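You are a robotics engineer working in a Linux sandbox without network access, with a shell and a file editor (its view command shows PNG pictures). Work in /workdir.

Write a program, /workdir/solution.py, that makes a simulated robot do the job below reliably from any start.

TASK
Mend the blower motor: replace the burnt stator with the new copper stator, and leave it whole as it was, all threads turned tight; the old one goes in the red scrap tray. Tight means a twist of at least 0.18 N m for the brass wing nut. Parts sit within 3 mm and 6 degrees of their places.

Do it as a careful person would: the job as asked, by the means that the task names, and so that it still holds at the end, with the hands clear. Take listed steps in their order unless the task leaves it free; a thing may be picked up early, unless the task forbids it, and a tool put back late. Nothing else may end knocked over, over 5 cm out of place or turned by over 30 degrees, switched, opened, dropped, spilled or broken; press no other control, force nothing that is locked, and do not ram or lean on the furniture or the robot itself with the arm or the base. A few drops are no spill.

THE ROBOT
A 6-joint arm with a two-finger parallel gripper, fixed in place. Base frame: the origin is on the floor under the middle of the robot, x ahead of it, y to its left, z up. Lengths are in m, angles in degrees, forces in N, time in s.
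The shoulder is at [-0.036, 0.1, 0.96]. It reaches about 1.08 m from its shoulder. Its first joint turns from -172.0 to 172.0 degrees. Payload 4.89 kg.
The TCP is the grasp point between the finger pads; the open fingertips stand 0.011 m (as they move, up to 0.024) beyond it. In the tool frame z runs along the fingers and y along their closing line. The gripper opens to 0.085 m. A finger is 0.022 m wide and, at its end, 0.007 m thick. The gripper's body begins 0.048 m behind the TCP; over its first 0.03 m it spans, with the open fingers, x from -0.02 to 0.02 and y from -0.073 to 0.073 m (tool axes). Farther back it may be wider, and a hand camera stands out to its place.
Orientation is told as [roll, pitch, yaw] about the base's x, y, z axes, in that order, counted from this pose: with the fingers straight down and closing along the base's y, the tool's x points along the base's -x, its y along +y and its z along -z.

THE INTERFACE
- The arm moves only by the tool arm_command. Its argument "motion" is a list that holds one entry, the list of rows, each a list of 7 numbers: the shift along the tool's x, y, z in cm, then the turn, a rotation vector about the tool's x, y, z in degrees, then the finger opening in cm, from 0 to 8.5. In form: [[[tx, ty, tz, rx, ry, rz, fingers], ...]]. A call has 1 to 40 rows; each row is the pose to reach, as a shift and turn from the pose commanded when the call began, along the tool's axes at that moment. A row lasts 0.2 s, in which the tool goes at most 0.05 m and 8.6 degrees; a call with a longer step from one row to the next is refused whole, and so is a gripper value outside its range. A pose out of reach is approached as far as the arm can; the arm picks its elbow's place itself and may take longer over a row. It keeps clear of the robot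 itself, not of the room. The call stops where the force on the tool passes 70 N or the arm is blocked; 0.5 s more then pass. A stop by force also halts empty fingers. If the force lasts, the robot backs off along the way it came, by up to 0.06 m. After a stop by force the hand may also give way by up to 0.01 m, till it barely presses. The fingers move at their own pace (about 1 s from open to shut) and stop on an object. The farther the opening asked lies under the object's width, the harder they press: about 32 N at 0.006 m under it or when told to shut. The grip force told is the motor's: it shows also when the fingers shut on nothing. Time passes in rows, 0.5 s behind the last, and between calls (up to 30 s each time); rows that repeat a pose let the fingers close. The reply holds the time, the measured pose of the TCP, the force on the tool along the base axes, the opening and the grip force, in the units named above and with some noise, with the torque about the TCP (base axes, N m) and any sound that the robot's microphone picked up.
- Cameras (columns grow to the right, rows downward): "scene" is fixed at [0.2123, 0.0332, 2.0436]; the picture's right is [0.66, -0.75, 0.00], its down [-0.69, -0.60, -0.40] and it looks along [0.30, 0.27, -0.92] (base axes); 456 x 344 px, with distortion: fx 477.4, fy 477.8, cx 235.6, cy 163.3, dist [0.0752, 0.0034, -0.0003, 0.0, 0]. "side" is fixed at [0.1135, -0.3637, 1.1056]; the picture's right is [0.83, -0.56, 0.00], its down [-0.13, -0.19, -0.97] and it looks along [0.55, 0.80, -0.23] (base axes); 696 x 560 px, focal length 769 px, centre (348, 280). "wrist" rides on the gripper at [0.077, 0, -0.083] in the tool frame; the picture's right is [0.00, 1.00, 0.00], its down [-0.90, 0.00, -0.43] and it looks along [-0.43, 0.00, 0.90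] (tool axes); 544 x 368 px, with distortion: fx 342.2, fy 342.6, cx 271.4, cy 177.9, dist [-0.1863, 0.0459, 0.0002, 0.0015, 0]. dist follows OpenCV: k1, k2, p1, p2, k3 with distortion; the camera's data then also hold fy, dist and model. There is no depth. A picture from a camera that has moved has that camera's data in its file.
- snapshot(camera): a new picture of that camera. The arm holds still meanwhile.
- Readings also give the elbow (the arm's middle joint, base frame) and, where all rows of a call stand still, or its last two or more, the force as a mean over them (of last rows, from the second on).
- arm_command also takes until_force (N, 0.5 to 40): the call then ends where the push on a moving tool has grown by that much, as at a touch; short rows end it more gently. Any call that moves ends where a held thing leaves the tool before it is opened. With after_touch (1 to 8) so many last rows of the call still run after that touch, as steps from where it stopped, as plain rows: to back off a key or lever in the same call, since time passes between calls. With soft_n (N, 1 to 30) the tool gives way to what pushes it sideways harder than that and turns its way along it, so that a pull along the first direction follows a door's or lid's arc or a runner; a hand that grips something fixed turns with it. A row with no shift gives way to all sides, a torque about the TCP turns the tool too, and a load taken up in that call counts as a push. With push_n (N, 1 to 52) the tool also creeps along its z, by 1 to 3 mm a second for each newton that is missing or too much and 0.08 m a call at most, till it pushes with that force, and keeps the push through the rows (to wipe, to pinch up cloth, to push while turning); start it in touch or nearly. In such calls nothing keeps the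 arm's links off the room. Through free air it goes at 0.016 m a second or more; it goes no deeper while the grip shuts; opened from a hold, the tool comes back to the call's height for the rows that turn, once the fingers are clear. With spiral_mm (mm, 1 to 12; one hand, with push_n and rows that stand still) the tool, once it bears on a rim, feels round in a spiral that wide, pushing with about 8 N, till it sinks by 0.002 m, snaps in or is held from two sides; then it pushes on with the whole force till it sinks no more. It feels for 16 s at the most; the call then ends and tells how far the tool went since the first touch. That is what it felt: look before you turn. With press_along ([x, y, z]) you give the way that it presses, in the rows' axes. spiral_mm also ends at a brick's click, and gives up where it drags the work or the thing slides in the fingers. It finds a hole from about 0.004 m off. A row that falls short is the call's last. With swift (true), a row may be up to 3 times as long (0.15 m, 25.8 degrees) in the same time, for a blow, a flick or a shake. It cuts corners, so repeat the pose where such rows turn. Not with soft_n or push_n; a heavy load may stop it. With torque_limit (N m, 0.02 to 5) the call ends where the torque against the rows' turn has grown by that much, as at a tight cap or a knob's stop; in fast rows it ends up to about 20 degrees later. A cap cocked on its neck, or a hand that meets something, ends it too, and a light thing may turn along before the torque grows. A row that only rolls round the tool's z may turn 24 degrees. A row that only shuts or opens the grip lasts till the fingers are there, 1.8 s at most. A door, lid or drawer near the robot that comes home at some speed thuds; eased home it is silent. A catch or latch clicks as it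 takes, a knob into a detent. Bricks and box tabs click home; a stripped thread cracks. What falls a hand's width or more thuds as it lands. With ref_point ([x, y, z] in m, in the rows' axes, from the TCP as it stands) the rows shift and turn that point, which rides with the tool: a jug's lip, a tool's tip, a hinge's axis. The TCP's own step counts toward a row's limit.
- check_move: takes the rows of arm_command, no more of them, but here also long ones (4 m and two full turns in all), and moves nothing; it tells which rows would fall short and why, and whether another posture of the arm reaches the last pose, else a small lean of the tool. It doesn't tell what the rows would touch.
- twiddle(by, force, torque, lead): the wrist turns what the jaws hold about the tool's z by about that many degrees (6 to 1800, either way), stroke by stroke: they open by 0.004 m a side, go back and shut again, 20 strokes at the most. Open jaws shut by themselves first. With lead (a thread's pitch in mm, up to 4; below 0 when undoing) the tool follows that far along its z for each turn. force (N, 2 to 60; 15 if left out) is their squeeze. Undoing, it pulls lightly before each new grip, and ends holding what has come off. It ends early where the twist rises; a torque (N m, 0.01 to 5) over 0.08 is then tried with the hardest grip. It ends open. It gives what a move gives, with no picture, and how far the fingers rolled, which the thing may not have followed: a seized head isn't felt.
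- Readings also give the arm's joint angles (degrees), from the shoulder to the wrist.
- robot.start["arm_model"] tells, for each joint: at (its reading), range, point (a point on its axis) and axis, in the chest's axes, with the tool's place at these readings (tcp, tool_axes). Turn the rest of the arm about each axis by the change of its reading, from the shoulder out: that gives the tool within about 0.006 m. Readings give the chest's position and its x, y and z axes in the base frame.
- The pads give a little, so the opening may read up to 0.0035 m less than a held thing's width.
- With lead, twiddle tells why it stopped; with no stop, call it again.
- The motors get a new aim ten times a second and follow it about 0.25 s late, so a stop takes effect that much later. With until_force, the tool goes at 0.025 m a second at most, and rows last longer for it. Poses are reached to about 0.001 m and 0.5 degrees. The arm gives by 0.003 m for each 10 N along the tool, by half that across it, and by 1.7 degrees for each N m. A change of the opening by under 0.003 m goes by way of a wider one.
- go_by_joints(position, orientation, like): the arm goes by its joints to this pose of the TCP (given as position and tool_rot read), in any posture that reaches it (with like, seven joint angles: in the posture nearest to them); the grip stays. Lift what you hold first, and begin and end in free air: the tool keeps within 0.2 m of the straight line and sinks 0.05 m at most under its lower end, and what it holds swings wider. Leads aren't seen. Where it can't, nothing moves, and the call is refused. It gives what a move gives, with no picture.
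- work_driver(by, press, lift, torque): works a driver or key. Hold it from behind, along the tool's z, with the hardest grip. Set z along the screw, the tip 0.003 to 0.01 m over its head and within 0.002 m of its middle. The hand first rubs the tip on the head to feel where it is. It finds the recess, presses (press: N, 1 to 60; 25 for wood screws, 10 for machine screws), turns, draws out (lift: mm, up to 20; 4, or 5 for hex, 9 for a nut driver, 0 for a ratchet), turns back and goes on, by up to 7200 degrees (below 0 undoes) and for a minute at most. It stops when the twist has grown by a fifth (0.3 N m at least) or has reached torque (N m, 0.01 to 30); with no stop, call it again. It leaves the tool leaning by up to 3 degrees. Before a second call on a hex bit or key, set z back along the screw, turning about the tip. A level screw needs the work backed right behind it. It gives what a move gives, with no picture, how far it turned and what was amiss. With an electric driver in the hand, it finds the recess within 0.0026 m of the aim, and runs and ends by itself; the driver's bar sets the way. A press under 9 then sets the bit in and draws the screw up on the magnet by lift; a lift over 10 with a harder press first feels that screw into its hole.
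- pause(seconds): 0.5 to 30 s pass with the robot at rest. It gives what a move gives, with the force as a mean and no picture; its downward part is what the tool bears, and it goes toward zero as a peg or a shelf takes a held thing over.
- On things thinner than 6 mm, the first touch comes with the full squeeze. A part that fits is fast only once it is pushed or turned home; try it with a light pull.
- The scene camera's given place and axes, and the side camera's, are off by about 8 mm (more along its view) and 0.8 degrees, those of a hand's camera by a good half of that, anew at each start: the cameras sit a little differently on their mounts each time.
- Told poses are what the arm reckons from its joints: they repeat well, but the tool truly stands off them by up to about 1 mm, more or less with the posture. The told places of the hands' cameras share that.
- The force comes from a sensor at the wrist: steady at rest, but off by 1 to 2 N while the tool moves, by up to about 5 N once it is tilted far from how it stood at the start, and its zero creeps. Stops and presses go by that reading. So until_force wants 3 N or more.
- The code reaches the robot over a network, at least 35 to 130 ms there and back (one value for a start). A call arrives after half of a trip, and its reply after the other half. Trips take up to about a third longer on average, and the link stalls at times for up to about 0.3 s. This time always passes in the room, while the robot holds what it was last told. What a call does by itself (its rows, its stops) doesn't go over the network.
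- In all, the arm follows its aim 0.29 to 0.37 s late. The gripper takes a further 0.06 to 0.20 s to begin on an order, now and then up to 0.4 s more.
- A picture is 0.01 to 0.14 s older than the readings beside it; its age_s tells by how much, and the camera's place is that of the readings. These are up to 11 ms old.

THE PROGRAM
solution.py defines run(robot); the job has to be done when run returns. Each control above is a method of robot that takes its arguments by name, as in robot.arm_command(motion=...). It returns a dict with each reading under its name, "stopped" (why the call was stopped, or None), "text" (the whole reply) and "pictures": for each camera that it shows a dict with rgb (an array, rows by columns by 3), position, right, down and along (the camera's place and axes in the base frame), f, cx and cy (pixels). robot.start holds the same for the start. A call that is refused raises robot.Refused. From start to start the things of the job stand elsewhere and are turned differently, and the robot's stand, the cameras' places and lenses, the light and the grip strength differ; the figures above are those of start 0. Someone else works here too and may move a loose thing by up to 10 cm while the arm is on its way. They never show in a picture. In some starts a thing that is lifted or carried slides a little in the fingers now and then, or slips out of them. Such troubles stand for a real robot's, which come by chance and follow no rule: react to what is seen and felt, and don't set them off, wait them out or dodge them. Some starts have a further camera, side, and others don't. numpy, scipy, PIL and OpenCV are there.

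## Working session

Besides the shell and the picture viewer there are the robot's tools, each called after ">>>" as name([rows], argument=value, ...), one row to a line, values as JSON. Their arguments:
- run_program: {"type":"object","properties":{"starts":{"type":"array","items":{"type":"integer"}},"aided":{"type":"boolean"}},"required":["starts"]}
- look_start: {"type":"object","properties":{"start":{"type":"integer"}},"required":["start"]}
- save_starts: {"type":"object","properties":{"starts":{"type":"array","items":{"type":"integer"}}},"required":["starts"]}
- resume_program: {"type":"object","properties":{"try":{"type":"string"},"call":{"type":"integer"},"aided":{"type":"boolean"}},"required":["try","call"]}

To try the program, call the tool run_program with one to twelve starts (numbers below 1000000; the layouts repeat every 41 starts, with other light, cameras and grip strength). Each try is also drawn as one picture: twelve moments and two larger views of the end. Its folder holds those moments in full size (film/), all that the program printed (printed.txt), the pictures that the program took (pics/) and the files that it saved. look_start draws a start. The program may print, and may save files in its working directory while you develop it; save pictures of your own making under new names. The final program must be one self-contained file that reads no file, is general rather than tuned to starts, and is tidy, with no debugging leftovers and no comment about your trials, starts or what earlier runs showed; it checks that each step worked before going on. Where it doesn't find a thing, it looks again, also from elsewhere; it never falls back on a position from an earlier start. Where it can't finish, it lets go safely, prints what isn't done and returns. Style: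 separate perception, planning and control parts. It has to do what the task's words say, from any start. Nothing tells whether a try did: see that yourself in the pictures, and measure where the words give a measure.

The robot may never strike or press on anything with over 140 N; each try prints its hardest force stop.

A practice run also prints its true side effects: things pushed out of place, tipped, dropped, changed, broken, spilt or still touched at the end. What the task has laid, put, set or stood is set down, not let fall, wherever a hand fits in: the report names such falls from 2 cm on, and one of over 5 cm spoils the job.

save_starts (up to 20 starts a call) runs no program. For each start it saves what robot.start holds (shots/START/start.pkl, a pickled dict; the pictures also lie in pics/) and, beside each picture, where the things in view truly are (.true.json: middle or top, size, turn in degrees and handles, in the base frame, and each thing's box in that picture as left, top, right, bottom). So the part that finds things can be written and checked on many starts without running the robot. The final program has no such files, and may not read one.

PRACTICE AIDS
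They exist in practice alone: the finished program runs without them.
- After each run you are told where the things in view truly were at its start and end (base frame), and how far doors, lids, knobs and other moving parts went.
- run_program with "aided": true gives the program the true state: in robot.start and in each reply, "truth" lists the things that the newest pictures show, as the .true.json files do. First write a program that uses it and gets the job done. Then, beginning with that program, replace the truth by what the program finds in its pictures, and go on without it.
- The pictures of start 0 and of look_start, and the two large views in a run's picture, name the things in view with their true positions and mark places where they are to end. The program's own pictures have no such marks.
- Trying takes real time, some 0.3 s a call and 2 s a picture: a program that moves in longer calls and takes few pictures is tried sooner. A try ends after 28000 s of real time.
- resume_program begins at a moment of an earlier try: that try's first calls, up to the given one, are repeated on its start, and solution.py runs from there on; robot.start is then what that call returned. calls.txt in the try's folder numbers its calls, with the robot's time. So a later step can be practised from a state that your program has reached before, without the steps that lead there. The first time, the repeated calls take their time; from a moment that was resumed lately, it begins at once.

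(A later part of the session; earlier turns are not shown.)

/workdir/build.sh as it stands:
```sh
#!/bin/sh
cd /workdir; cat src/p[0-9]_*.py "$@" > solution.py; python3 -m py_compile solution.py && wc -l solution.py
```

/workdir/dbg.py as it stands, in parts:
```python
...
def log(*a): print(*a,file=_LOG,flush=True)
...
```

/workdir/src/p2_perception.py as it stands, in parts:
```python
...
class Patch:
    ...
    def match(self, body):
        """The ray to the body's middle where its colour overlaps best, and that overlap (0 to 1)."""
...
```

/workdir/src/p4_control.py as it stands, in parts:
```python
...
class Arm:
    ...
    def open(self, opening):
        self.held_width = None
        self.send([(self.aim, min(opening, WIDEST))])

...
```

```bash
cd /workdir; cat src/p4*
```

```text
# ======================================================================================
# Control: moving, feeling, gripping and turning
# ======================================================================================

EXACT = 0.0006


class Stuck(Exception):
    """The job cannot go on."""


class Upset(Exception):
    """Something went otherwise than planned; the step starts afresh with a look."""


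class Arm:
    """Keeps track of the commanded pose, which the rows of each call are counted from."""

    SQUEEZE = 0.006

    def __init__(self, robot):
        self.robot = robot
        self.kinematics = Kinematics(robot.start)
        self.reply = robot.start
        self.aim = self.pose
        self.opening = min(self.width, WIDEST)
        self.held_width = None

    @property
    def pose(self):
        return read_pose(self.reply)

    @property
    def width(self):
        return self.reply["width"]

    def send(self, rows, **limits):
        """Runs (pose, opening) rows. Returns why they stopped early, if they did."""
        for first in range(0, len(rows), 40):
            batch, origin = rows[first:first + 40], self.aim
            motion = [[*(100 * origin.local(pose.p)), *turn_vector(origin.R.T @ pose.R), 100 * opening]
                      for pose, opening in batch]
            self.reply = self.robot.arm_command(motion=[np.round(motion, 5).tolist()], **limits)
            self.aim, self.opening = batch[-1]
            stopped = self.reply["stopped"]
            if stopped or "push_n" in limits:
                self.aim = self.pose
            if self.held_width and self.width < self.held_width - min(0.003, self.held_width / 2):
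                self.held_width = None
                raise Upset("the part slipped out of the fingers")
            if stopped:
                return stopped
        return None

    def move(self, *goals, opening=None, pace=0.04, settle=1, within=0.002):
        """Goes through free air by way of the given poses, and makes up for what it misses by."""
        opening = self.opening if opening is None else opening
        for _ in range(3):
            poses = [self.aim]
            for goal in goals:
                poses += self.kinematics.path(poses[-1], goal, pace)
            poses += poses[-1:] * settle
            if self.send([(pose, opening) for pose in poses[1:]]):
                raise Upset("the arm was stopped on its way")
            pose, goals = self.pose, goals[-1:]
            if angle_between(pose, self.aim) > 1 or abs(pose.p[2] - self.aim.p[2]) > 0.004:
                self.aim = pose
            elif apart(pose.p, self.aim.p) > within:
                self.aim = self.aim.shifted((pose.p - self.aim.p) * (1, 1, 0))
            else:
                return

    def feel(self, goal, force=4.0, pace=0.004):
        """Goes straight to a pose unless something is met. Returns whether it met something."""
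        start = self.aim
        poses = self.kinematics.path(start, goal, pace)
        if not self.send([(pose, self.opening) for pose in poses], until_force=force):
            return False
        way = unit(goal.p - start.p)
        if np.linalg.norm(np.cross(self.pose.p - start.p, way)) < 0.002 and angle_between(start, goal) < 1:
            self.aim = Pose(start.p + way * ((self.pose.p - start.p) @ way), goal.R)
        return True

    def feel_round(self, radius, push):
        """Pushes along the fingers and feels round for a hole. Returns how far the hand sank."""
        start = self.pose
        self.send([(self.aim, self.opening)] * 3, push_n=push, spiral_mm=1000 * radius)
        return start.local(self.pose.p)[2]

    def twist(self, readings=3):
        """The mean torque about the vertical at rest."""
        values = []
        for _ in range(readings):
            self.send([(self.aim, self.opening)])
            values.append(self.reply["torque"][2])
        return float(np.mean(values))

    def open(self, opening):
        self.held_width = None
        self.send([(self.aim, min(opening, WIDEST))])

    def grip(self, width, tolerance):
        """Closes on a thing of the given width. Returns whether it is held."""
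        self.open(max(0.0, width - tolerance - self.SQUEEZE))
        if abs(self.width - width) <= tolerance and self.reply["finger_force"] > 8:
            self.held_width = self.width
        return self.held_width is not None

    def look(self, mount):
        hand = Body(hand_shape(round(max(self.width, 0.0), 3)), self.pose)
        return View(self.robot.snapshot(camera="wrist")["pictures"]["wrist"], mount, hand)

    def look_from_above(self):
        return View(self.robot.snapshot(camera="scene")["pictures"]["scene"])


class Lookout:
    """Takes the hand camera where it is needed and keeps the map of the workplace true."""

    BENCH_HEIGHTS = (0.74, 0.6, 0.88)
    CALIBRATION_VIEWS = ((0, 0, 0.06), (90, 0, 0), (90, 25, 0), (0, 0, -0.06), (-90, 25, 0), (-90, 0, 0))

    def __init__(self, arm):
        self.arm, self.kinematics = arm, arm.kinematics
        self.mount = np.zeros(6)
        self.place = None
        self.sightings, self.overviews = [], []

    def look(self):
        return self.arm.look(self.mount)

    def go(self, goal, opening=None, without=(), load=None):
        """Moves to a pose by a way that is clear of everything known."""
        start = self.arm.aim
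        opening = self.arm.opening if opening is None else opening
        way = self.place.route(start, goal, max(opening, self.arm.width), without, load)
        self.arm.move(*(way or self.place.way_over_the_top(start, goal)), opening=opening)

    def look_at(self, target, distance, yaw=0.0, pitch=0.0):
        self.go(self.place.viewpoint(target, distance, yaw, pitch), WIDEST)
        return self.look()

    def places_to_search(self):
        """Where the motor may be: as the scene camera suggests, and then all round."""
        for bearing in (None, 0, 40, -40, 80, -80):
            if bearing is not None:
                yield self.kinematics.base * (1, 1, 0) + 0.75 * towards(bearing) + self.BENCH_HEIGHTS[0] * Z
            view = self.arm.look_from_above()
            for height in self.BENCH_HEIGHTS:
                for hint in motor_hints(view, height):
                    if 0.4 < apart(hint, self.kinematics.base) < 1.0:
                        yield hint
                        break

    def survey(self):
        """Finds the motor and views it from several sides, which also calibrates the camera."""
        for hint in self.places_to_search():
            goal = self.kinematics.viewpoint(hint + 0.03 * Z, 0.45)
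            goal = goal.raised(max(0.0, self.BENCH_HEIGHTS[0] + 0.32 - goal.p[2]))
            self.arm.move(self.kinematics.within_reach(goal), opening=WIDEST)
            view = self.look()
            found = [find_motor(view, near) for near in [hint, *motor_hints(view, hint[2])]]
            motor = next((pose for pose in found if pose is not None), None)
            if motor is not None:
                break
        else:
            raise Stuck("the motor cannot be found")
        self.place = Workplace(self.kinematics, motor)
        self.sightings, self.overviews = [(view, motor)], [view]
        aside = np.cross(Z, self.kinematics.outward(motor.p))
        for yaw, pitch, side in self.CALIBRATION_VIEWS:
            target = motor.p + 0.075 * Z + side * aside
            self.arm.move(self.kinematics.viewpoint(target, 0.21 + pitch / 800, yaw, pitch))
            view = self.look()
            seen = find_motor(view, motor.p)
            if seen is not None:
                self.sightings.append((view, seen))
        if len(self.sightings) < 4:
            raise Stuck("the motor cannot be seen clearly")
        self.calibrate()
        self.overviews.append(self.look_at(self.place.motor @ (0.1, -0.1, 0), 0.42))
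        for view in self.overviews:
            self.place.note_bare_bench(view)
        for name in ("tray", "new stator"):
            seen = find(self.overviews[-1], KINDS[name], self.place, self.place.others())
            if seen and seen[0].plausible:
                self.place.note(name, seen[0].pose)
            else:
                self.locate(name)

    def calibrate(self, height=None):
        motor, self.mount = calibrate(self.sightings, height)
        self.place.note_motor(motor)

    def examine(self, name):
        """Looks at a noted thing from two sides. Notes it exactly, or forgets it if it is not there."""
        place, kind, views = self.place, KINDS[name], []
        for hand in sorted(place.close_views(name), key=lambda hand: apart(hand.p, self.arm.aim.p)):
            self.go(hand, WIDEST)
            views.append(self.look())
        point = place.bodies[name].middle
        place.forget(name)
        seen = identify(views, kind, point, place.others(), place.level)
        if np.linalg.norm(seen.pose @ kind.shape.middle - point) > 0.4 * kind.shape.radius:
            seen = identify(views, kind, seen.pose @ kind.shape.middle, place.others(), place.level)
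        if seen.plausible:
            phase = coil_phase(views, seen.pose) if kind is NEW_STATOR else 0
            place.note(name, seen.pose @ Pose.standing((0, 0, 0), phase))
        return seen.plausible

    def locate(self, name):
        """Finds a thing, where it was last seen or else anywhere on the bench."""
        place = self.place
        if name in place.bodies and self.examine(name):
            return
        for target, distance, yaw in list(place.search_views(name)):
            view = self.look_at(target, distance, yaw)
            for seen in find(view, KINDS[name], place, place.others())[:2]:
                place.note(name, seen.pose)
                if self.examine(name):
                    return
        raise Stuck(f"the {name} cannot be found")

    def confirm(self, name, held=None):
        """Looks whether a thing is still where it was noted, and notes it more exactly."""
        view, kind, body = self.look(), KINDS[name], self.place.bodies[name]
        others = self.place.others(name) + ([held] if held else [])
        if has_moved(view, kind, body, others):
            self.place.forget(name)
            raise Upset(f"the {name} is not where it was")
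        errors = slack(0.001, 0, 0, 2 * bool(kind.period))
        self.place.note(name, judge([view], kind, body.pose, others, errors).pose)


class Handler:
    """Picks parts up, carries them and sets them down."""

    def __init__(self, arm, lookout):
        self.arm, self.lookout, self.kinematics = arm, lookout, arm.kinematics
        self.name = self.load = self.grasp = None

    @property
    def place(self):
        return self.lookout.place

    @property
    def part(self):
        """The held part, in the base frame."""
        return Body(self.load.shape, self.arm.pose @ self.load.pose)

    def take(self, name, grasp):
        """Closes the fingers, which stand round a part, and takes it off the map."""
        self.place.seated.discard(name)
        if not self.arm.grip(grasp.width, min(0.003, 0.6 * grasp.width)):
            self.arm.open(grasp.opening)
            raise Upset(f"the fingers missed the {name}")
        self.name, self.grasp = name, grasp
        self.load = Body(KINDS[name].shape, grasp.hand.inverse)
        self.place.forget(name)

    def pick(self, name, grasp):
        """Takes hold of a located part, looking again on the way in, and lifts it."""
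        arm, place = self.arm, self.place
        loose = name not in place.seated

        def hand():
            return place.bodies[name].pose @ grasp.hand

        self.lookout.go(place.hover(hand(), place.bodies[name]), grasp.opening)
        if loose:
            self.lookout.confirm(name)
            arm.move(place.hover(hand(), place.bodies[name]), settle=0)
        if arm.feel(hand(), pace=0.005) and np.linalg.norm(arm.aim.p - hand().p) > 0.003:
            place.seated.discard(name)
            raise Upset(f"the fingers met something on the way to the {name}")
        if loose:
            self.lookout.confirm(name)
        arm.move(hand(), within=EXACT)
        self.take(name, grasp)
        self.lift()

    def lift(self):
        """Draws the part off the shaft, or back along the fingers until it is clear of the bench."""
        part, place, hand = self.part, self.place, self.arm.aim
        if place.is_over_shaft(part):
            goal = hand.raised(max(0.004, place.level + OVER_SHAFT - part.bottom))
        else:
            goal = hand.backed(max(0.02, place.level + TRAVEL_HEIGHT - part.bottom) / -hand.axis[2])
        if self.arm.feel(self.kinematics.within_reach(goal, 0), force=20, pace=0.005):
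            self.arm.feel(hand, force=30)
            self.let_go()
            raise Upset("the part is caught")

    def look_at_load(self):
        """Measures how the part sits in the fingers."""
        view, hand, kind = self.lookout.look(), self.arm.pose, KINDS[self.name]
        errors = np.array([0.001, 0.0002, 0.0012, 0, 1.5, 1.5 * (kind is END_SHIELD)])
        seen = judge([view], kind, self.part.pose, self.place.others(), errors, axes=hand.R)
        self.load = Body(self.load.shape, hand.inverse @ seen.pose)

    def carry(self, hand):
        """Takes the part to a pose; it rises before it crosses, so as to be high over flat bench."""
        aim, goal = self.arm.aim, self.kinematics.within_reach(hand, 0)
        if goal.p[2] > aim.p[2] + 0.01:
            self.lookout.go(self.kinematics.within_reach(aim.raised(goal.p[2] - aim.p[2])), load=self.load)
        self.lookout.go(goal, load=self.load)

    def let_go(self):
        """Opens the fingers and draws them back."""
        part, arm = self.part, self.arm
        self.place.note(self.name, part.pose)
        self.name = self.load = None
        arm.open(self.grasp.opening)
        arm.move(self.kinematics.within_reach(self.place.hover(arm.aim, part), 0), pace=0.015)

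    def set_down(self, hand):
        """Lowers the part from over a place until it stands there. Returns whether it does."""
        if not self.arm.feel(hand.raised(0.006), force=3, pace=0.005):
            self.arm.feel(hand.raised(-0.003), force=3, pace=0.0012)
        if self.arm.aim.p[2] > hand.p[2] + 0.006:
            self.arm.move(hand.raised(TRAVEL_HEIGHT), pace=0.015)
            return False
        self.let_go()
        return True

    def park(self):
        """Stands the part on a free spot of the bench."""
        for _ in range(4):
            hand = self.place.parking_place(self.load, self.grasp.opening, self.arm.aim)
            if hand is None:
                break
            spot = hand @ self.load.middle
            self.carry(hand.raised(TRAVEL_HEIGHT))
            if self.set_down(hand):
                return
            self.place.bare &= apart(self.place.grid, spot) > 0.05
        raise Stuck(f"there is no free spot for the {self.name}")

    def pick_anyhow(self, name):
        """Picks a located part up. Returns whether the grasp is one to fit it with."""
        for grasps in (FITTING_GRASPS, MOVING_GRASPS):
            grasp = self.place.choose_grasp(name, grasps[KINDS[name]])
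            if grasp:
                self.pick(name, grasp)
                return grasps is FITTING_GRASPS
        self.place.seated.discard(name)
        raise Upset(f"there is no way to grasp the {name}")

    def fetch(self, name):
        """Takes a located part in a fitting grasp, first standing it on a better spot if need be."""
        for _ in range(4):
            if self.pick_anyhow(name):
                return
            self.park()
            self.lookout.locate(name)
        raise Upset(f"the {name} does not come to stand upright")

    def put_aside(self, name):
        """Takes a located part to a free spot, unless it stands on the bench already."""
        if not self.place.stands_on_bench(name):
            self.pick_anyhow(name)
            self.park()

    def press_home(self, name, top, opening):
        """Presses a fitted part down with the fingertips. Returns how far it stands over its seat."""
        arm, yaw = self.arm, lean_and_yaw(self.arm.aim)[1]
        hand = tips_at(self.place.seat(name) @ (top * Z), yaw, opening)
        arm.move(hand.raised(0.015), opening=opening, pace=0.015)
        arm.feel(hand.raised(-0.006), force=12, pace=0.0015)
        height = arm.pose.p[2] - hand.p[2]
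        arm.move(hand.raised(0.06), pace=0.015)
        return height

    def recover(self):
        """After an upset: frees the hand and draws it back."""
        arm = self.arm
        if self.name and not arm.held_width:
            self.place.note(self.name, self.part.pose)
            self.place.forget(self.name)
            self.name = self.load = None
        if self.name:
            self.lift()
            self.park()
        else:
            arm.open(max(arm.opening, min(arm.width + 0.008, WIDEST), 0.016))
            arm.feel(self.kinematics.within_reach(arm.aim.backed(0.05), 0), force=20, pace=0.005)


class NutTurner:
    """Turns a wing nut on its stud in half turns, letting go for the way back."""

    OPEN = 0.036
    STRADDLE = 0.009
    OVER_STUD = STUD_TOP - NUT_SEAT - 0.0004
    NEARLY_SEATED = 0.0002
    TIGHT = 0.32

    def __init__(self, arm, stud, wings, rise):
        """`wings` is the direction of the nut's wings and `rise` its height over its seat."""
        self.arm, self.stud, self.rise = arm, np.array(stud, float), rise
        top = tips_at(self.stud + (NUT_HUB + THREAD_LENGTH + 0.004) * Z, 0, 0)
        self.lean = arm.kinematics.lean_to_reach(top)
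        self.ahead = arm.kinematics.swivel(self.stud)
        self.yaw = self.ahead + wrap(wings - self.ahead, 180)

    def hand(self, lift=0.0):
        """The hand's pose on the wings: over the hub, and never so low as to pinch the stud."""
        height = max(self.rise + NUT_HUB + 0.001, self.OVER_STUD) + lift
        return tips_at(self.stud + height * Z, self.yaw, WING_THICKNESS, self.lean)

    def clear(self):
        return self.arm.kinematics.within_reach(self.hand(lift=0.04))

    def sweep(self, by, opening, step=22.5):
        """Rows that turn the hand; with shut fingers, it follows the thread."""
        count = math.ceil(abs(by) / step - 1e-6)
        rows = []
        for _ in range(count):
            self.yaw += by / count
            self.rise += 0 if opening else THREAD_PITCH * by / count / 360
            rows.append((self.hand(), opening))
        return rows

    def room(self, direction):
        """How far the hand may turn in one stroke."""
        return min(180.0, ROLL_LIMIT - direction * (self.yaw - self.ahead))

    def stroke(self, rows, **limits):
        """Runs rows that end with the fingers on the wings. Returns whether a limit ended them."""
        stopped = self.arm.send(rows, **limits)
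        if not 0.0005 < self.arm.width < 2 * WING_THICKNESS or (stopped and not limits):
            raise Upset("the fingers lost the nut's wings")
        return bool(stopped)

    def grip(self, direction, room):
        """Shuts the fingers on the wings, half a turn back if the stroke needs that room."""
        rows = []
        if self.room(direction) < room:
            rows = [(self.hand(), self.OPEN)] + self.sweep(-180 * direction, self.OPEN)
            rows.append((self.hand(), self.OPEN))
        self.stroke(rows + [(self.hand(), 0.0)] * 2)

    def find_hub(self, doubt=0.006):
        """Lowers the fingers astride the wings onto the hub, which tells the nut's height."""
        self.arm.move(self.hand(lift=doubt), opening=self.STRADDLE, pace=0.01, settle=4, within=EXACT)
        if not self.arm.feel(self.hand(lift=-doubt - 0.0015), force=3, pace=0.0012):
            raise Upset("the nut is not on its stud")
        self.rise = (self.arm.pose @ (fingertip(WING_THICKNESS) * Z))[2] - NUT_HUB - self.stud[2]
        self.arm.move(self.hand())

    def is_held_down(self):
        """Pulls at the gripped nut to see whether the thread holds it."""
        before = self.arm.pose.p[2]
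        self.arm.feel(self.hand(lift=0.0055), force=8, pace=0.002)
        held = self.arm.pose.p[2] < before + 0.0025
        if held:
            self.arm.move(self.hand())
        return held

    def undo(self):
        """Unscrews the nut and ends holding it."""
        for _ in range(22):
            self.grip(1, 145)
            if self.rise > THREAD_LENGTH - 0.0006 and not self.is_held_down():
                return
            self.stroke(self.sweep(self.room(1), 0) + [(self.hand(), 0.0)])
            self.rise = min(self.rise, THREAD_LENGTH)
        raise Upset("the nut does not come off")

    def run_down(self):
        """Screws the nut down until it is nearly on its seat, or meets resistance."""
        checked = False
        while self.rise > self.NEARLY_SEATED + 1e-6:
            stroke = min(180.0, (self.rise - self.NEARLY_SEATED) / THREAD_PITCH * 360)
            self.grip(-1, min(stroke, 145))
            rows = self.sweep(-min(stroke, self.room(-1)), 0)
            if self.stroke(rows + rows[-1:], torque_limit=0.22):
                self.yaw = self.ahead + wrap(lean_and_yaw(self.arm.pose)[1] - self.ahead)
                break
            if not checked and self.rise < THREAD_LENGTH - 0.001:
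                checked = True
                if not self.is_held_down():
                    self.arm.feel(self.hand(), force=3, pace=0.0012)
                    raise Upset("the nut has not taken the thread")

    def nudge(self, by):
        """Turns by a small step. Returns the twist that the nut then bears."""
        self.stroke(self.sweep(by, 0))
        return self.arm.reply["torque"][2]

    def tighten(self, most):
        """Turns on in small steps, by `most` at the most. Returns whether the nut is tight."""
        zero = self.arm.twist()
        self.grip(-1, most)
        start, twist = self.yaw, 0.0
        while twist < self.TIGHT and start - self.yaw < most:
            twist = self.nudge(-1.5) - zero
        tight = twist >= self.TIGHT
        for _ in range(5):
            if twist > 0.1:
                twist = self.nudge(1.5) - zero
        return tight

    def withdraw(self):
        self.arm.open(0.02)
        self.arm.move(self.clear())
```

```bash
cd /workdir; cat src/p5*; cat dbg.py; cat exG.py; cat dev.py; cat ed.py drops.py t28.py
```

```text
# ======================================================================================
# The job
# ======================================================================================

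class Repair:
    """The steps of the repair; each of them can be started afresh after an upset."""

    ATTEMPTS = 8

    def __init__(self, robot):
        self.arm = Arm(robot)
        self.lookout = Lookout(self.arm)
        self.handler = Handler(self.arm, self.lookout)
        self.turners = {}
        self.height_felt = False

    @property
    def place(self):
        return self.lookout.place

    def steps(self):
        return [("find the motor, the tray and the new stator", self.lookout.survey),
                *((f"take the {name} off", partial(self.take_nut_off, name)) for name in NUTS),
                ("take the end shield off", self.take_shield_off),
                ("put the old stator in the tray", self.scrap_old_stator),
                ("fit the new stator", self.fit_new_stator),
                ("fit the end shield", self.fit_shield),
                *((f"screw the {name} on", partial(self.fit_nut, name)) for name in NUTS),
                ("tighten the nuts", self.tighten_nuts),
                ("check the finished work", self.inspect)]

    def persist(self, title, step):
        for attempt in range(self.ATTEMPTS):
            try:
                if attempt:
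                    self.handler.recover()
                return step()
            except Upset as upset:
                print(f"{title}: {upset}; starting the step again")
                self.turners.clear()
        raise Stuck("the same step goes wrong again and again")

    def locate_if_loose(self, name):
        if name not in self.place.seated:
            self.lookout.locate(name)

    def reach_nut(self, name):
        """Puts the fingers astride the wings of a nut that was seen on its stud."""
        pose, stud = self.place.bodies[name].pose, self.place.seat(name).p
        turner = self.turners[name] = NutTurner(self.arm, stud, pose.yaw, pose.p[2] - stud[2])
        self.lookout.go(turner.clear(), turner.STRADDLE)
        turner.find_hub(0.006 if self.height_felt else 0.018)
        return turner

    def take_nut_off(self, name):
        place, handler = self.place, self.handler
        self.lookout.locate(name)
        if not place.is_on_stud(name):
            return handler.put_aside(name)
        turner = self.reach_nut(name)
        if not self.height_felt:
            self.height_felt = True
            self.lookout.calibrate(place.level + turner.rise)
            turner.stud, turner.rise = place.seat(name).p, 0.0
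        turner.undo()
        handler.take(name, WING_GRASPS[0])
        handler.lift()
        handler.park()

    def take_shield_off(self):
        self.locate_if_loose("end shield")
        self.handler.put_aside("end shield")

    def scrap_old_stator(self, name="old stator"):
        place, handler, lookout = self.place, self.handler, self.lookout
        lookout.locate("tray")
        self.locate_if_loose(name)
        if place.is_in_tray(name) and not place.choose_grasp(name, FITTING_GRASPS[OLD_STATOR]):
            return
        handler.fetch(name)
        floor = place.bodies["tray"].pose.raised(TRAY_FLOOR)
        hand = place.placing(handler.load, [floor.turned(yaw * Z) for yaw in range(0, 360, 15)],
                             handler.grasp.opening)
        if hand is None:
            raise Upset("the hand has no room in the tray")
        handler.carry(hand.raised(TRAVEL_HEIGHT))
        lookout.confirm("tray", handler.part)
        if not handler.set_down(hand):
            raise Upset("something is in the way in the tray")
        lookout.locate(name)
        if not place.is_in_tray(name):
            raise Upset("the old stator is not in the tray")

    def lower_over_shaft(self, seat, gap):
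        """Lowers the held part along the shaft, feeling its way, to a gap over its seat."""
        arm, handler = self.arm, self.handler
        above = seat.raised(self.place.level + OVER_SHAFT - seat.p[2])
        handler.carry(above @ handler.load.pose.inverse)
        handler.look_at_load()
        arm.move(above @ handler.load.pose.inverse, within=EXACT)
        height = (seat @ handler.load.pose.inverse).p[2] + gap
        for _ in range(4):
            arm.feel(arm.aim.raised(height - arm.aim.p[2]), force=4, pace=0.0025)
            if arm.pose.p[2] < height + 0.002 or arm.feel_round(0.003, 8) < 0.0015:
                break
        if arm.pose.p[2] > height + 0.008:
            raise Upset("the part does not go down to its seat")
        handler.let_go()

    def check_seat(self, name, top, opening):
        if abs(self.handler.press_home(name, top, opening)) > 0.0018:
            raise Upset(f"the {name} does not sit right")
        self.place.note_seated(name)

    def fit_new_stator(self, name="new stator"):
        """The palm would meet the shaft, so the stator is let go just over its seat."""
        place, handler, gap = self.place, self.handler, 0.0055
        self.lookout.locate(name)
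        handler.fetch(name)
        seats = [place.seat(name).raised(gap + 0.002).turned(yaw * Z) for yaw in range(0, 360, 45)]
        hand = place.placing(handler.load, seats, WIDEST)
        if hand is None:
            raise Upset("the hand has no room at the motor")
        self.lower_over_shaft((hand @ handler.load.pose).raised(-gap - 0.002), gap)
        self.check_seat(name, STATOR_HEIGHT, 0.048)

    def fit_shield(self, name="end shield"):
        place, handler = self.place, self.handler
        self.lookout.locate(name)
        handler.fetch(name)
        seat = place.seat(name)
        if not self.arm.kinematics.reaches(seat @ handler.load.pose.inverse):
            seat = seat.turned(180 * Z)
        self.lower_over_shaft(seat, -0.001)
        self.check_seat(name, SHIELD_FACE, 0.045)

    def start_nut(self, name):
        """Lowers the held nut onto its stud, down to where the thread begins."""
        arm, handler, stud = self.arm, self.handler, self.place.seat(name).p
        turner = NutTurner(arm, stud, arm.kinematics.swivel(stud) + 60, THREAD_LENGTH)
        handler.carry(turner.hand(lift=0.02))
        handler.look_at_load()
        held = (turner.hand() @ handler.load.pose).p
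        goal = turner.hand().shifted(stud + THREAD_LENGTH * Z - held)
        arm.move(arm.kinematics.within_reach(goal.raised(0.011), 0), within=EXACT)
        arm.feel(goal.raised(-0.002), force=3, pace=0.0012)
        for _ in range(2):
            if arm.pose.p[2] > goal.p[2] + 0.003:
                arm.feel_round(0.004, 6)
        if arm.pose.p[2] > goal.p[2] + 0.0055:
            raise Upset("the nut does not go onto its stud")
        self.place.note(name, handler.part.pose)
        handler.name = handler.load = None
        arm.open(turner.STRADDLE)
        turner.find_hub()
        if abs(turner.rise - THREAD_LENGTH) > 0.002:
            raise Upset("the nut does not sit on the thread")
        turner.rise = THREAD_LENGTH
        self.turners[name] = turner
        return turner

    def fit_nut(self, name):
        self.lookout.locate(name)
        if self.place.is_on_stud(name):
            turner = self.reach_nut(name)
        else:
            self.handler.fetch(name)
            turner = self.start_nut(name)
        turner.run_down()
        turner.withdraw()
        self.place.note_seated(name)

    def return_to_nut(self, name):
        if name not in self.turners:
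            self.lookout.locate(name)
            return self.reach_nut(name)
        turner = self.turners[name]
        self.lookout.go(turner.clear(), 0.02)
        self.arm.move(turner.hand(lift=0.01), within=EXACT)
        if self.arm.feel(turner.hand(), pace=0.003):
            raise Upset("the fingers met the nut")
        return turner

    def tighten_nuts(self):
        """By turns and a little at a time, so that the shield stays level."""
        tight_in_a_row = 0
        for name in list(NUTS) * 12:
            turner = self.return_to_nut(name)
            tight_in_a_row = tight_in_a_row + 1 if turner.tighten(60) else 0
            turner.withdraw()
            if tight_in_a_row > len(NUTS):
                return
        raise Stuck("the nuts do not get tight")

    def inspect(self):
        place, lookout = self.place, self.lookout
        for name in ("tray", "old stator"):
            lookout.locate(name)
        if not place.is_in_tray("old stator"):
            self.scrap_old_stator()
        lookout.locate("end shield")
        shield, seat = place.bodies["end shield"].pose, place.seat("end shield")
        if np.linalg.norm(shield.p - seat.p) > 0.003 or shield.tilt > 4:
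            raise Stuck("the end shield is not in its place")

    def stand_clear(self):
        """Puts down what the hand holds and raises it."""
        arm = self.arm
        try:
            self.handler.recover()
        except (Stuck, Upset):
            if arm.held_width:
                arm.feel(arm.aim.raised(-0.2), force=3, pace=0.005)
                arm.open(arm.width + 0.012)
        arm.feel(arm.kinematics.within_reach(arm.aim.raised(0.08)), force=20, pace=0.005)


def run(robot):
    repair = Repair(robot)
    steps = repair.steps()
    try:
        while steps:
            repair.persist(*steps[0])
            steps.pop(0)
        print("Done: the new stator is in, both nuts are tight and the old stator is in the tray.")
    except (Stuck, robot.Refused) as trouble:
        print(f"Stopping, as {trouble}. Not done: {'; '.join(title for title, _ in steps)}.")
    with suppress(Upset, robot.Refused):
        repair.stand_clear()


# ---- development harness (never part of the final file)
import pickle as _pk, traceback as _tb, time as _time, sys as _sys
_LOG=open('log.txt','w'); _T0=_time.process_time()
np.set_printoptions(precision=4,suppress=True,linewidth=200)
def log(*a): print(*a,file=_LOG,flush=True)
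def truth(name,reply=None):
    return [t for t in (reply or Spy.last).get('truth',[]) if name in t['name']]
_TN={'right nut':'nut','left nut':'nut','end shield':'shield','old stator':'burnt','new stator':'copper','tray':'scrap'}
def _where():
    f=_sys._getframe(2); names=[]
    while f:
        n=f.f_code.co_name
        if n not in ('send','f','w','persist','run','<module>','<lambda>','look') and f.f_code.co_filename==_where.__code__.co_filename: names.append(n)
        f=f.f_back
    return '.'.join(names[::-1][-3:])
class Spy:
    last=None; n=0; tag=''; lookout=None; handler=None; seen=[]
    def __init__(s,r): s.r=r; s.start=r.start; s.Refused=r.Refused; s.tape=[('start',{},r.start)]; Spy.last=r.start; Spy.me=s
    def __getattr__(s,name):
        def f(**k):
            out=getattr(s.r,name)(**k); Spy.n+=1; w=_where(); L=Spy.lookout; H=Spy.handler; st=None
            if name=='snapshot':
                Spy.seen=out.get('truth',[])
                if L and L.place: st=dict(mount=L.mount,motor=(L.place.motor.p,L.place.motor.R),bodies={n:(b.pose.p,b.pose.R) for n,b in L.place.bodies.items()},seated=set(L.place.seated),held=H and H.name and (H.name,H.load.pose.p,H.load.pose.R))
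                log(f'  {Spy.n} snap',k['camera'],w)
            elif name!='check_move':
                Spy.last=out
                log(f'  {Spy.n} t{out["time_s"]:.0f}',w,len(k['motion'][0]) if 'motion' in k else name,' '.join(f'{a[:5]}={b:.3g}' for a,b in k.items() if a!='motion' and np.isscalar(b)),*out['position'],'|',*out['tool_rot'],'F',*out.get('mean force',out['wrist_force']),'Tz',out['torque'][2],'w',out['width'],out['finger_force'],(out['stopped'] or '')[:90],out.get('sound','') or '')
            s.tape.append((name,k,out,Spy.tag or w,st))
            return out
        return f
def _err(name,pose):
    ts=[t for t in Spy.seen if _TN[name] in t['name']]
    if not ts: return ''
    c=pose@KINDS[name].shape.middle; t=min(ts,key=lambda t:np.linalg.norm(c-t.get('centre',t.get('top'))))
    return 'err %s tilt %.0f/%s dyaw %.1f'%(((c-t.get('centre',t.get('top')))*1000).round(1),pose.tilt,t.get('tilt'),wrap(pose.yaw-t['yaw'],KINDS[name].period or 45))
def _trace(owner,name,after):
    old=owner[name] if isinstance(owner,dict) else getattr(owner,name)
    def w(*a,**k):
        r=old(*a,**k); after(r,*a,**k); return r
    owner.__setitem__(name,w) if isinstance(owner,dict) else setattr(owner,name,w)
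_KN={WING_NUT:'left nut',END_SHIELD:'end shield',OLD_STATOR:'old stator',NEW_STATOR:'new stator',SCRAP_TRAY:'tray'}
def _s(kind,s): return 'ov %.2f ed %.2f %s'%(s.overlap,s.edges,_err(_KN[kind],s.pose))
_trace(Lookout,'__init__',lambda r,s,*a: setattr(Spy,'lookout',s))
_trace(Handler,'__init__',lambda r,s,*a: setattr(Spy,'handler',s))
def _cal(r,s,*a):
    t=truth('shield',s.arm.robot.start); M=s.place.motor
    log('CAL',len(s.sightings),(M.p-[*t[0]['centre'][:2],0.735])*1000 if t else M.p,wrap(M.yaw-t[0]['yaw']) if t else M.yaw,0,s.mount)
_trace(Lookout,'calibrate',_cal)
_depth=[0]; _find=find; _identify=identify
def find(view,kind,*a,**k):
    _depth[0]+=1; r=_find(view,kind,*a,**k); _depth[0]-=1
    log('FIND',_KN[kind],*[_s(kind,s)+';' for s in r[:2]]); return r
def identify(views,kind,*a,**k):
    _depth[0]+=1; r=_identify(views,kind,*a,**k); _depth[0]-=1
    if not _depth[0]: log('IDENT',Spy.n,_KN[kind],_s(kind,r))
    return r
_trace(globals(),'judge',lambda r,view,kind,*a,**k: _depth[0] or log('JUDGE',Spy.n,_KN[kind],_s(kind,r)))
_trace(globals(),'coil_phase',lambda r,views,pose: log('PHASE',_err('new stator',pose@Pose.standing((0,0,0),r))))
_trace(Handler,'look_at_load',lambda r,s,*a: log('LOAD',s.name,((s.load.pose.p-s.grasp.hand.inverse.p)*1000).round(2),turn_vector(s.load.pose.R@s.grasp.hand.R).round(1)))
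_trace(Handler,'press_home',lambda r,s,n,*a: log('PRESS',n,'%.2f'%(r*1000)))
_trace(Handler,'take',lambda r,s,n,g: log('TOOK',n,'lean %.0f in part %.0f w %.4f/%.4f'%(180-s.arm.aim.tilt,180-g.hand.tilt,s.arm.width,g.width)))
_trace(NutTurner,'find_hub',lambda r,s,*a: log('HUB %.2f'%(s.rise*1000)))
_TQ=[]
_trace(NutTurner,'nudge',lambda r,s,*a: _TQ.append('%.0f:%.2f'%(-s.rise/THREAD_PITCH*360,r)))
def _tight(r,s,*a): log('TIGHT',r,'yaw %.0f'%wrap(s.yaw-Spy.lookout.place.motor.yaw,180),*(_TQ if max(float(x.split(':')[1]) for x in _TQ)>0.13 else [_TQ[0],_TQ[-1]])); _TQ.clear()
_trace(NutTurner,'tighten',_tight)
_trace(Arm,'feel_round',lambda r,s,*a: log('SPIRAL %.1f'%(r*1000),s.reply['text'].split('first touch')[-1][:32],(s.reply['stopped'] or '')[17:60]))
_trace(Upset,'__init__',lambda r,s,*a: log('UPSET',Spy.n,*a))
_trace(Stuck,'__init__',lambda r,s,*a: log('STUCK',Spy.n,*a))
_persist=Repair.persist
def _p(s,title,step): log('STEP',title,'call',Spy.n,'t',Spy.last['time_s']); return _persist(s,title,step)
Repair.persist=_p
def harness(body):
    def run(robot):
        spy=Spy(robot)
        if 'wrist' not in spy.start.get('pictures',{}): spy.start=dict(spy.start,pictures=robot.snapshot(camera='wrist')['pictures'])
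        try: body(spy)
        except Exception: log(_tb.format_exc()); print(_tb.format_exc()[-500:])
        finally:
            _pk.dump(spy.tape,open('tape.pkl','wb')); print('calls',Spy.n,'t',Spy.last.get('time_s'),'cpu %.0f'%(_time.process_time()-_T0))
    return run
_run0=run; run=harness(run)


import random as _rnd
GREM=dict(p=0.75,most=2,lift=0.25,kinds=None)
def gremlin(spy):
    R=_rnd.Random(int(abs(spy.start['pictures']['wrist']['rgb'][::7,::7].astype(int).sum()))+GREM.get('seed',0))
    count={}; plan={}
    def after_take(r,s,name,grasp):
        key=(name,step[0]); plan.clear()
        if (not GREM['kinds'] or any(k in name for k in GREM['kinds'])) and count.get(key,0)<GREM['most'] and R.random()<GREM['p']:
            plan.update(key=key,at='lift' if R.random()<GREM['lift'] else 'carry',skip=R.random()<0.6)
    _trace(Handler,'take',after_take)
    step=['']; old=Repair.persist
    def persist(s,title,f): step[0]=title; return old(s,title,f)
    Repair.persist=persist
    send=Arm.send
    def gsend(arm,rows,**limits):
        f=_sys._getframe(1); names=[]
        while f: names.append(f.f_code.co_name); f=f.f_back
        if plan and arm.held_width and plan['at'] in names and len(rows)>3:
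            vertical=apart(rows[0][0].p,rows[-1][0].p)<0.01
            if plan['at']=='carry' and vertical and plan['skip']: return send(arm,rows,**limits)
            k=R.randrange(1,len(rows)-1); w=arm.held_width; arm.held_width=None
            count[plan['key']]=count.get(plan['key'],0)+1
            cut=rows[:k]+[(p,min(WIDEST,w+0.01)) for p,_ in rows[k:k+2]]
            p=rows[k][0].p; M=Spy.lookout.place.motor
            log('DROP',Spy.n,Spy.handler.name,plan['at'],'at',M.local((rows[k][0]@Spy.handler.load.pose).p).round(3)); plan.clear()
            send(arm,cut); raise Upset('dropped')
        return send(arm,rows,**limits)
    Arm.send=gsend
def body(spy):
    gremlin(spy)
    NutTurner.NEARLY_SEATED=0.0036
    Repair.tighten_nuts=lambda s:None
    import builtins; globals()['print']=lambda *a,**k: builtins.print(*a,**k) if not str(a[0]).endswith('again') else None
    _run0(spy)
run=harness(body)
import sys,pickle,glob,time
sys.path.insert(0,'/workdir')
exec(''.join(open(f).read() for f in sorted(glob.glob('/workdir/src/p[0-9]_*.py'))))
np.set_printoptions(precision=4,suppress=True,linewidth=170)
def draw(view,bodies,scale=3,crop=None,blockers=(),col=(0,255,0),plain=False):
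    pts=[]
    for b in bodies:
        P,_=visible_outline(view,b,blockers); pts.append(view.project(b.pose@P))
    pts=np.vstack(pts) if pts else np.zeros((0,2))
    if crop is None: crop=(0,0,view.rgb.shape[1],view.rgb.shape[0])
    elif np.isscalar(crop):
        c=np.clip(view.project(bodies[0].middle),crop,np.array(view.rgb.shape[1::-1])-crop).astype(int); crop=(c[0]-crop,c[1]-crop,c[0]+crop,c[1]+crop)
    im=cv2.resize(view.rgb[crop[1]:crop[3],crop[0]:crop[2]],None,fx=scale,fy=scale,interpolation=cv2.INTER_CUBIC)
    if not plain:
      for p in pts: cv2.circle(im,tuple(np.round(((p-crop[:2]+0.5)*scale-0.5)*16).astype(int)),12 if scale>2 else 6,col,-1,cv2.LINE_AA,4)
    return im
def label(im,t): cv2.putText(im,t,(3,13),0,0.45,(255,255,0),1); return im
def save(name,ims,cols):
    H=max(i.shape[0] for i in ims); W=max(i.shape[1] for i in ims); cols=min(cols,len(ims))
    S=np.zeros((H*((len(ims)+cols-1)//cols),W*cols,3),np.uint8)
    for k,i in enumerate(ims): S[k//cols*H:k//cols*H+i.shape[0],k%cols*W:k%cols*W+i.shape[1]]=i if i.ndim==3 else i[...,None]
    cv2.imwrite(name,S[:,:,::-1])
def oldview(f,mount=np.zeros(6)):
    d=pickle.load(open(f,'rb')); a=d['arm']
    hand=Body(hand_shape(round(a['width'],3)),Pose(a['position'],Rotation.from_euler('xyz',a['tool_rot'],degrees=True).as_matrix()@np.diag([-1,1,-1.])))
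    name,pic=list(d['pictures'].items())[0]
    v=View(pic,mount,hand if name=='wrist' else None); v.d=d; v.T={t['name']:t for t in d.get('truth',[])}; return v
def tape(run):
    """yields (index, tag, View, truth list) for wrist snapshots, with the calibrated mount"""
    import re
    T=pickle.load(open(run+'/tape.pkl','rb')); L=open(run+'/log.txt').read()
    m=re.search(r'^CAL \d+ \[(.*?)\] (\S+) (\S+) \[(.*?)\]',L,re.M)
    off=np.array(m[1].split(),float)/1000; mount=np.array(m[4].split(),float)
    t=[t for t in T[0][2]['truth'] if 'shield' in t['name']][0]; M=Pose.standing(np.array([*t['centre'][:2],0.735])+off,t['yaw']+float(m[2]))
    last=T[0][2]; out=[]
    for i,e in enumerate(T[1:],1):
        if e[0]=='snapshot':
            if e[1]['camera']=='wrist': out.append((i,e[3],(lambda e=e,last=last: View(e[2]['pictures']['wrist'],mount,Body(hand_shape(round(max(0,last['width']),3)),read_pose(last)))),e[2].get('truth',[])))
        elif e[0]!='check_move': last=e[2]
    return M,off,out
TN={'right nut':'nut','left nut':'nut','end shield':'shield','old stator':'burnt','new stator':'copper','tray':'scrap'}
class Shot:
    def __init__(s,run,i,e,last,K,T0):
        s.run,s.i,s.e,s.last,s.K,s.tag,s.st=run,i,e,last,K,e[3],e[4]; s.truth=e[2].get('truth',[])
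        t=[t for t in T0.get('truth',[]) if 'shield' in t['name']]
        s.off=s.st['motor'][0]-[*t[0]['centre'][:2],0.735] if t else np.zeros(3)
        s.id=run.split('/')[-1].replace('_start','s')+':%d'%i
    def view(s): return View(s.e[2]['pictures']['wrist'],s.st['mount'],Body(hand_shape(round(max(0,s.last['width']),3)),read_pose(s.last)))
    def place(s):
        W=Workplace(s.K,Pose(*s.st['motor']))
        for n in list(W.bodies):
            if n in KINDS: W.forget(n)
        for n,p in s.st['bodies'].items():
            if n in KINDS: W.note(n,Pose(*p))
        W.seated=set(s.st['seated']); return W
    def held(s):
        h=s.st['held']; return h and (h[0],read_pose(s.last)@Pose(*h[1:]))
    def t(s,name): return [t for t in s.truth if TN[name] in t['name'] and 'tray' not in t['name']]
    def true_pose(s,name,k=0):
        t=s.t(name)[k]; P=Pose.standing((0,0,0),t['yaw']); return P.shifted(np.array(t['centre'])+s.off-P@KINDS[name].shape.middle)
def shots(run):
    T=pickle.load(open(run+'/tape.pkl','rb')); last=T[0][2]; K=Kinematics(last); out=[]
    for i,e in enumerate(T[1:],1):
        if e[0]=='snapshot':
            if e[1]['camera']=='wrist' and e[4]: out.append(Shot(run,i,e,last,K,T[0][2]))
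        elif e[0]!='check_move': last=e[2]
    return out
def sub(f,a,b):
    f='/workdir/src/'+f if not f.startswith('/') else f
    import glob; f=glob.glob(f+'*')[0]
    s=open(f).read(); assert s.count(a)==1,(f,a,s.count(a)); open(f,'w').write(s.replace(a,b))
exec(open('dev.py').read())
import re
def drops(run):
    L=open(run+'/log.txt').read(); S=shots(run); out=[]
    for m in re.finditer(r'^DROP (\d+) (.*?) (lift|carry) at \[(.*?)\]',L,re.M):
        n=int(m[1]); name=m[2]; at=np.array(m[4].split(),float); res=None
        for s in S:
            if s.i>n and s.t(name):
                M=Pose(*s.st['motor']); ts=s.t(name)
                if 'nut' in name:
                    other=s.st['bodies'].get([k for k in NUTS if k!=name][0])
                    ts=[t for t in ts if other is None or apart(np.array(t['centre']),other[0])>0.012]
                    if not ts: continue
                res=(M.local(np.array(ts[0]['centre'])).round(3),ts[0].get('tilt')); break
        out.append((n,name,m[3],at,res,s.i))
    return out
if __name__=='__main__':
  rows=[]
  for run in sorted(glob.glob('runs/%s_*'%sys.argv[1])):
    for n,name,how,at,res,i in drops(run): rows.append((name.split()[-1],run.split('start')[1],n,how[0],(at*1000).astype(int).tolist(),res and ((res[0]*1000).astype(int).tolist(),res[1])))
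  for r in sorted(rows): print(*r)
exec(open('dev.py').read())
def show(specs,out='v/a.png',cols=3,crop=110,scale=2):
    ims=[]
    for run,i,name in specs:
        s=[s for s in shots(run) if s.i>=i][0]; v=s.view(); W=s.place()
        b=W.bodies.get(name) or Body(KINDS[name].shape,s.true_pose(name))
        ims.append(label(draw(v,[b],scale,crop,plain=True),s.id+' '+s.tag[-12:]))
    save(out,ims,cols)
if __name__=='__main__':
  show([('runs/027_start5',i,'right nut') for i in (68,70,73,80)]+[('runs/027_start7',107,'left nut'),('runs/027_start3',70,'right nut')])
```

```bash
cd /workdir; rm -rf src_bak4; cp -r src src_bak4; ./build.sh
```

```text
1962 solution.py
```

>>> run_program(starts=[63,46])

```text
start 63: the program ran to its end; ended at 980 s after 544 calls; force stops 0; side effects: none; picture: runs/028_start63/film.png
truly, at the start (base frame, m): new copper stator middle [0.695, 0.343, 0.754], turned -116.0 degrees; motor rotor middle [0.73, 0.48, 0.818], turned -90.0 degrees; motor end shield middle [0.73, 0.48, 0.821], turned -90.0 degrees; brass wing nut middle [0.73, 0.527, 0.837], turned -90.0 degrees; brass wing nut middle [0.73, 0.433, 0.837], turned -90.0 degrees; burnt stator middle [0.73, 0.48, 0.797], turned -90.0 degrees; motor scrap top [0.72, 0.187, 0.739], turned -85.0 degrees
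truly, at the end (base frame, m): new copper stator middle [0.731, 0.48, 0.797], turned -91.0 degrees; motor rotor middle [0.73, 0.48, 0.818], turned -90.0 degrees; motor end shield middle [0.73, 0.48, 0.821], turned -90.0 degrees; brass wing nut middle [0.73, 0.527, 0.837], turned 51.0 degrees; brass wing nut middle [0.73, 0.433, 0.837], turned 41.0 degrees; burnt stator middle [0.72, 0.187, 0.758], turned -115.0 degrees; motor scrap top [0.72, 0.187, 0.739], turned -85.0 degrees; blower motor leaflet middle [0.966, 0.465, 0.868], turned -90.0 degrees; rotor block middle [0.815, 0.645, 0.747], turned -90.0 degrees; red scrap tray middle [0.72, 0.187, 0.749], turned -85.0 degrees
Done: the new stator is in, both nuts are tight and the old stator is in the tray.

start 46: the program ran to its end; ended at 1037 s after 556 calls; force stops 0; side effects: none; picture: runs/028_start46/film.png
truly, at the start (base frame, m): new copper stator middle [0.268, -0.771, 0.754], turned -176.0 degrees; motor rotor middle [0.38, -0.73, 0.818], turned 180.0 degrees; motor end shield middle [0.38, -0.73, 0.821], turned 180.0 degrees; brass wing nut middle [0.427, -0.73, 0.837], turned 180.0 degrees; brass wing nut middle [0.333, -0.73, 0.837], turned 180.0 degrees; burnt stator middle [0.38, -0.73, 0.797], turned 180.0 degrees; motor scrap top [0.14, -0.708, 0.739], turned -169.0 degrees; green plug middle [-0.141, -0.727, 0.741], turned 180.0 degrees; green plug middle [-0.089, -0.727, 0.741], turned 180.0 degrees; red plug middle [-0.229, -0.727, 0.741], turned 180.0 degrees; green lead middle [-0.115, -0.63, 0.738]; red plug middle [-0.281, -0.727, 0.741], turned 180.0 degrees; red lead middle [-0.255, -0.629, 0.738]; wiring chart middle [-0.33, -0.993, 0.868], turned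 180.0 degrees; red scrap tray middle [0.14, -0.708, 0.749], turned -169.0 degrees
truly, at the end (base frame, m): new copper stator middle [0.38, -0.73, 0.797], turned 90.0 degrees; motor rotor middle [0.38, -0.73, 0.818], turned 180.0 degrees; motor end shield middle [0.38, -0.73, 0.821], turned 180.0 degrees; brass wing nut middle [0.427, -0.73, 0.837], turned 120.0 degrees; brass wing nut middle [0.333, -0.73, 0.837], turned -66.0 degrees; burnt stator middle [0.141, -0.711, 0.758], turned 147.0 degrees; motor scrap top [0.14, -0.708, 0.739], turned -169.0 degrees; blower motor leaflet middle [0.259, -0.934, 0.868], turned 177.0 degrees; rotor block middle [0.545, -0.815, 0.747], turned 180.0 degrees; red scrap tray middle [0.14, -0.708, 0.749], turned -169.0 degrees
Done: the new stator is in, both nuts are tight and the old stator is in the tray.
```

```bash
cd /workdir
cat > t29.py <<'E'
import re,glob,collections,numpy as np
D=collections.defaultdict(list)
for f in sorted(glob.glob('runs/02[567]_*/log.txt')):
    for l in open(f):
        m=re.match(r'IDENT (\d+) (.*?) ov (\S+) ed (\S+) (?:err \[(.*?)\] tilt (\S+)/(\S+))?',l)
        if m:
            e=np.linalg.norm(np.array(m[5].split(),float)) if m[5] else 999
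            D[m[2]].append((e,float(m[3]),float(m[4]),m[6],m[7],f.split('/')[1].replace('_start','s')+':'+m[1]))
for k,v in D.items():
    good=[x for x in v if x[0]<4]; bad=[x for x in v if x[0]>=4]
    print(k,len(good),'ov',np.percentile([x[1] for x in good],[0,5,50]),'ed',np.percentile([x[2] for x in good],[0,5,50]))
    print('  lowest',[(x[1:]) for x in sorted(good,key=lambda x:x[1]+x[2])[:4]])
    print('  bad',[(round(x[0]),*x[1:]) for x in bad if x[1]>0.3][:22])
E
python3 t29.py
```

```text
left nut 177 ov [0.39 0.51 0.68] ed [0.44  0.544 0.69 ]
  lowest [(0.39, 0.72, '0', '0', '026s18:21'), (0.46, 0.66, '0', '0', '026s18:64'), (0.69, 0.44, '119', '90', '027s3:64'), (0.54, 0.6, '0', '0', '025s3:19')]
  bad [(9, 0.56, 0.73, '0', '0', '025s20:21'), (9, 0.58, 0.71, '0', '0', '025s20:30'), (8, 0.58, 0.7, '0', '0', '025s20:39'), (8, 0.59, 0.7, '0', '0', '025s20:48'), (9, 0.57, 0.71, '0', '0', '025s20:57'), (8, 0.58, 0.69, '0', '0', '025s20:66'), (9, 0.56, 0.69, '0', '0', '025s20:75'), (9, 0.57, 0.71, '0', '0', '025s20:84'), (9, 0.57, 0.71, '0', '0', '025s21:21'), (9, 0.56, 0.72, '0', '0', '025s21:30'), (9, 0.57, 0.67, '0', '0', '025s21:39'), (16, 0.48, 0.7, '0', '0', '025s26:21'), (17, 0.48, 0.66, '0', '0', '025s26:30'), (16, 0.48, 0.68, '0', '0', '025s26:39'), (17, 0.48, 0.67, '0', '0', '025s26:48'), (16, 0.5, 0.69, '0', '0', '025s26:57'), (16, 0.48, 0.68, '0', '0', '025s26:66'), (17, 0.48, 0.69, '0', '0', '025s26:75'), (17, 0.48, 0.71, '0', '0', '025s26:84'), (14, 0.44, 0.32, '90', '90', '027s2:391'), (14, 0.44, 0.31, '90', '90', '027s2:391')]
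tray 54 ov [0.65   0.6765 0.89  ] ed [0.28 0.29 0.38]
  lowest [(0.68, 0.29, '0', '0', '026s10:537'), (0.77, 0.29, '0', '0', '026s24:548'), (0.65, 0.41, '0', '0', '027s4:210'), (0.68, 0.42, '0', '0', '027s4:155')]
  bad [(4, 0.8, 0.42, '0', '0', '025s29:592'), (4, 0.91, 0.29, '0', '0', '025s3:121'), (5, 0.82, 0.33, '0', '0', '025s3:536'), (5, 0.82, 0.36, '0', '0', '025s7:535'), (4, 0.94, 0.35, '0', '0', '026s12:117'), (4, 0.81, 0.35, '0', '0', '026s12:545'), (5, 0.79, 0.3, '0', '0', '026s17:550'), (5, 0.75, 0.34, '0', '0', '026s18:548'), (5, 0.89, 0.36, '0', '0', '027s25:157'), (4, 0.87, 0.33, '0', '0', '027s25:177'), (5, 0.67, 0.3, '0', '0', '027s4:141'), (68, 0.31, 0.06, '0', '0', '027s9:175'), (26, 0.59, 0.24, '0', '0', '027s9:175')]
old stator 69 ov [0.65 0.66 0.69] ed [0.31  0.358 0.62 ]
  lowest [(0.71, 0.33, '28', '154', '027s4:147'), (0.7, 0.37, '43', '155', '027s4:181'), (0.71, 0.41, '16', '155', '027s4:195'), (0.65, 0.47, '89', '90', '027s8:146')]
  bad []
new stator 41 ov [0.65 0.68 0.72] ed [0.53 0.56 0.63]
  lowest [(0.7, 0.53, '0', '0', '026s24:137'), (0.65, 0.58, '0', '0', '026s26:146'), (0.67, 0.57, '0', '0', '025s3:140'), (0.7, 0.55, '0', '0', '027s2:188')]
  bad [(8, 0.44, 0.33, '27', '35', '027s8:204'), (8, 0.56, 0.36, '28', '35', '027s8:220')]
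end shield 79 ov [0.73 0.81 0.89] ed [0.62  0.698 0.84 ]
  lowest [(0.8, 0.62, '165', '180', '027s27:305'), (0.73, 0.7, '154', '180', '027s8:280'), (0.8, 0.64, '166', '180', '027s27:339'), (0.81, 0.63, '166', '180', '027s27:353')]
  bad [(16, 0.71, 0.34, '147', '0', '025s29:174'), (239, 0.63, 0.18, '0', '45', '027s0:125'), (224, 0.58, 0.2, '0', '45', '027s0:125'), (255, 0.57, 0.21, '3', '45', '027s0:129'), (232, 0.66, 0.14, '0', '45', '027s0:129'), (248, 0.61, 0.16, '4', '45', '027s0:145'), (228, 0.63, 0.17, '3', '45', '027s0:145'), (238, 0.63, 0.18, '0', '45', '027s0:159'), (224, 0.63, 0.16, '6', '45', '027s0:159'), (231, 0.44, 0.2, '90', '45', '027s0:163'), (213, 0.75, 0.22, '3', '45', '027s0:163'), (187, 0.44, 0.21, '91', '45', '027s0:169'), (192, 0.49, 0.18, '121', '45', '027s0:169'), (275, 0.41, 0.2, '3', '45', '027s0:175'), (264, 0.89, 0.2, '70', '45', '027s0:175'), (265, 0.85, 0.21, '69', '45', '027s0:181'), (252, 0.73, 0.27, '70', '45', '027s0:187'), (245, 0.57, 0.2, '6', '45', '027s0:193'), (217, 0.63, 0.17, '72', '45', '027s0:193'), (253, 0.44, 0.17, '5', '45', '027s0:199'), (222, 0.66, 0.34, '72', '45', '027s0:199'), (193, 0.73, 0.24, '95', '0', '027s27:145')]
```

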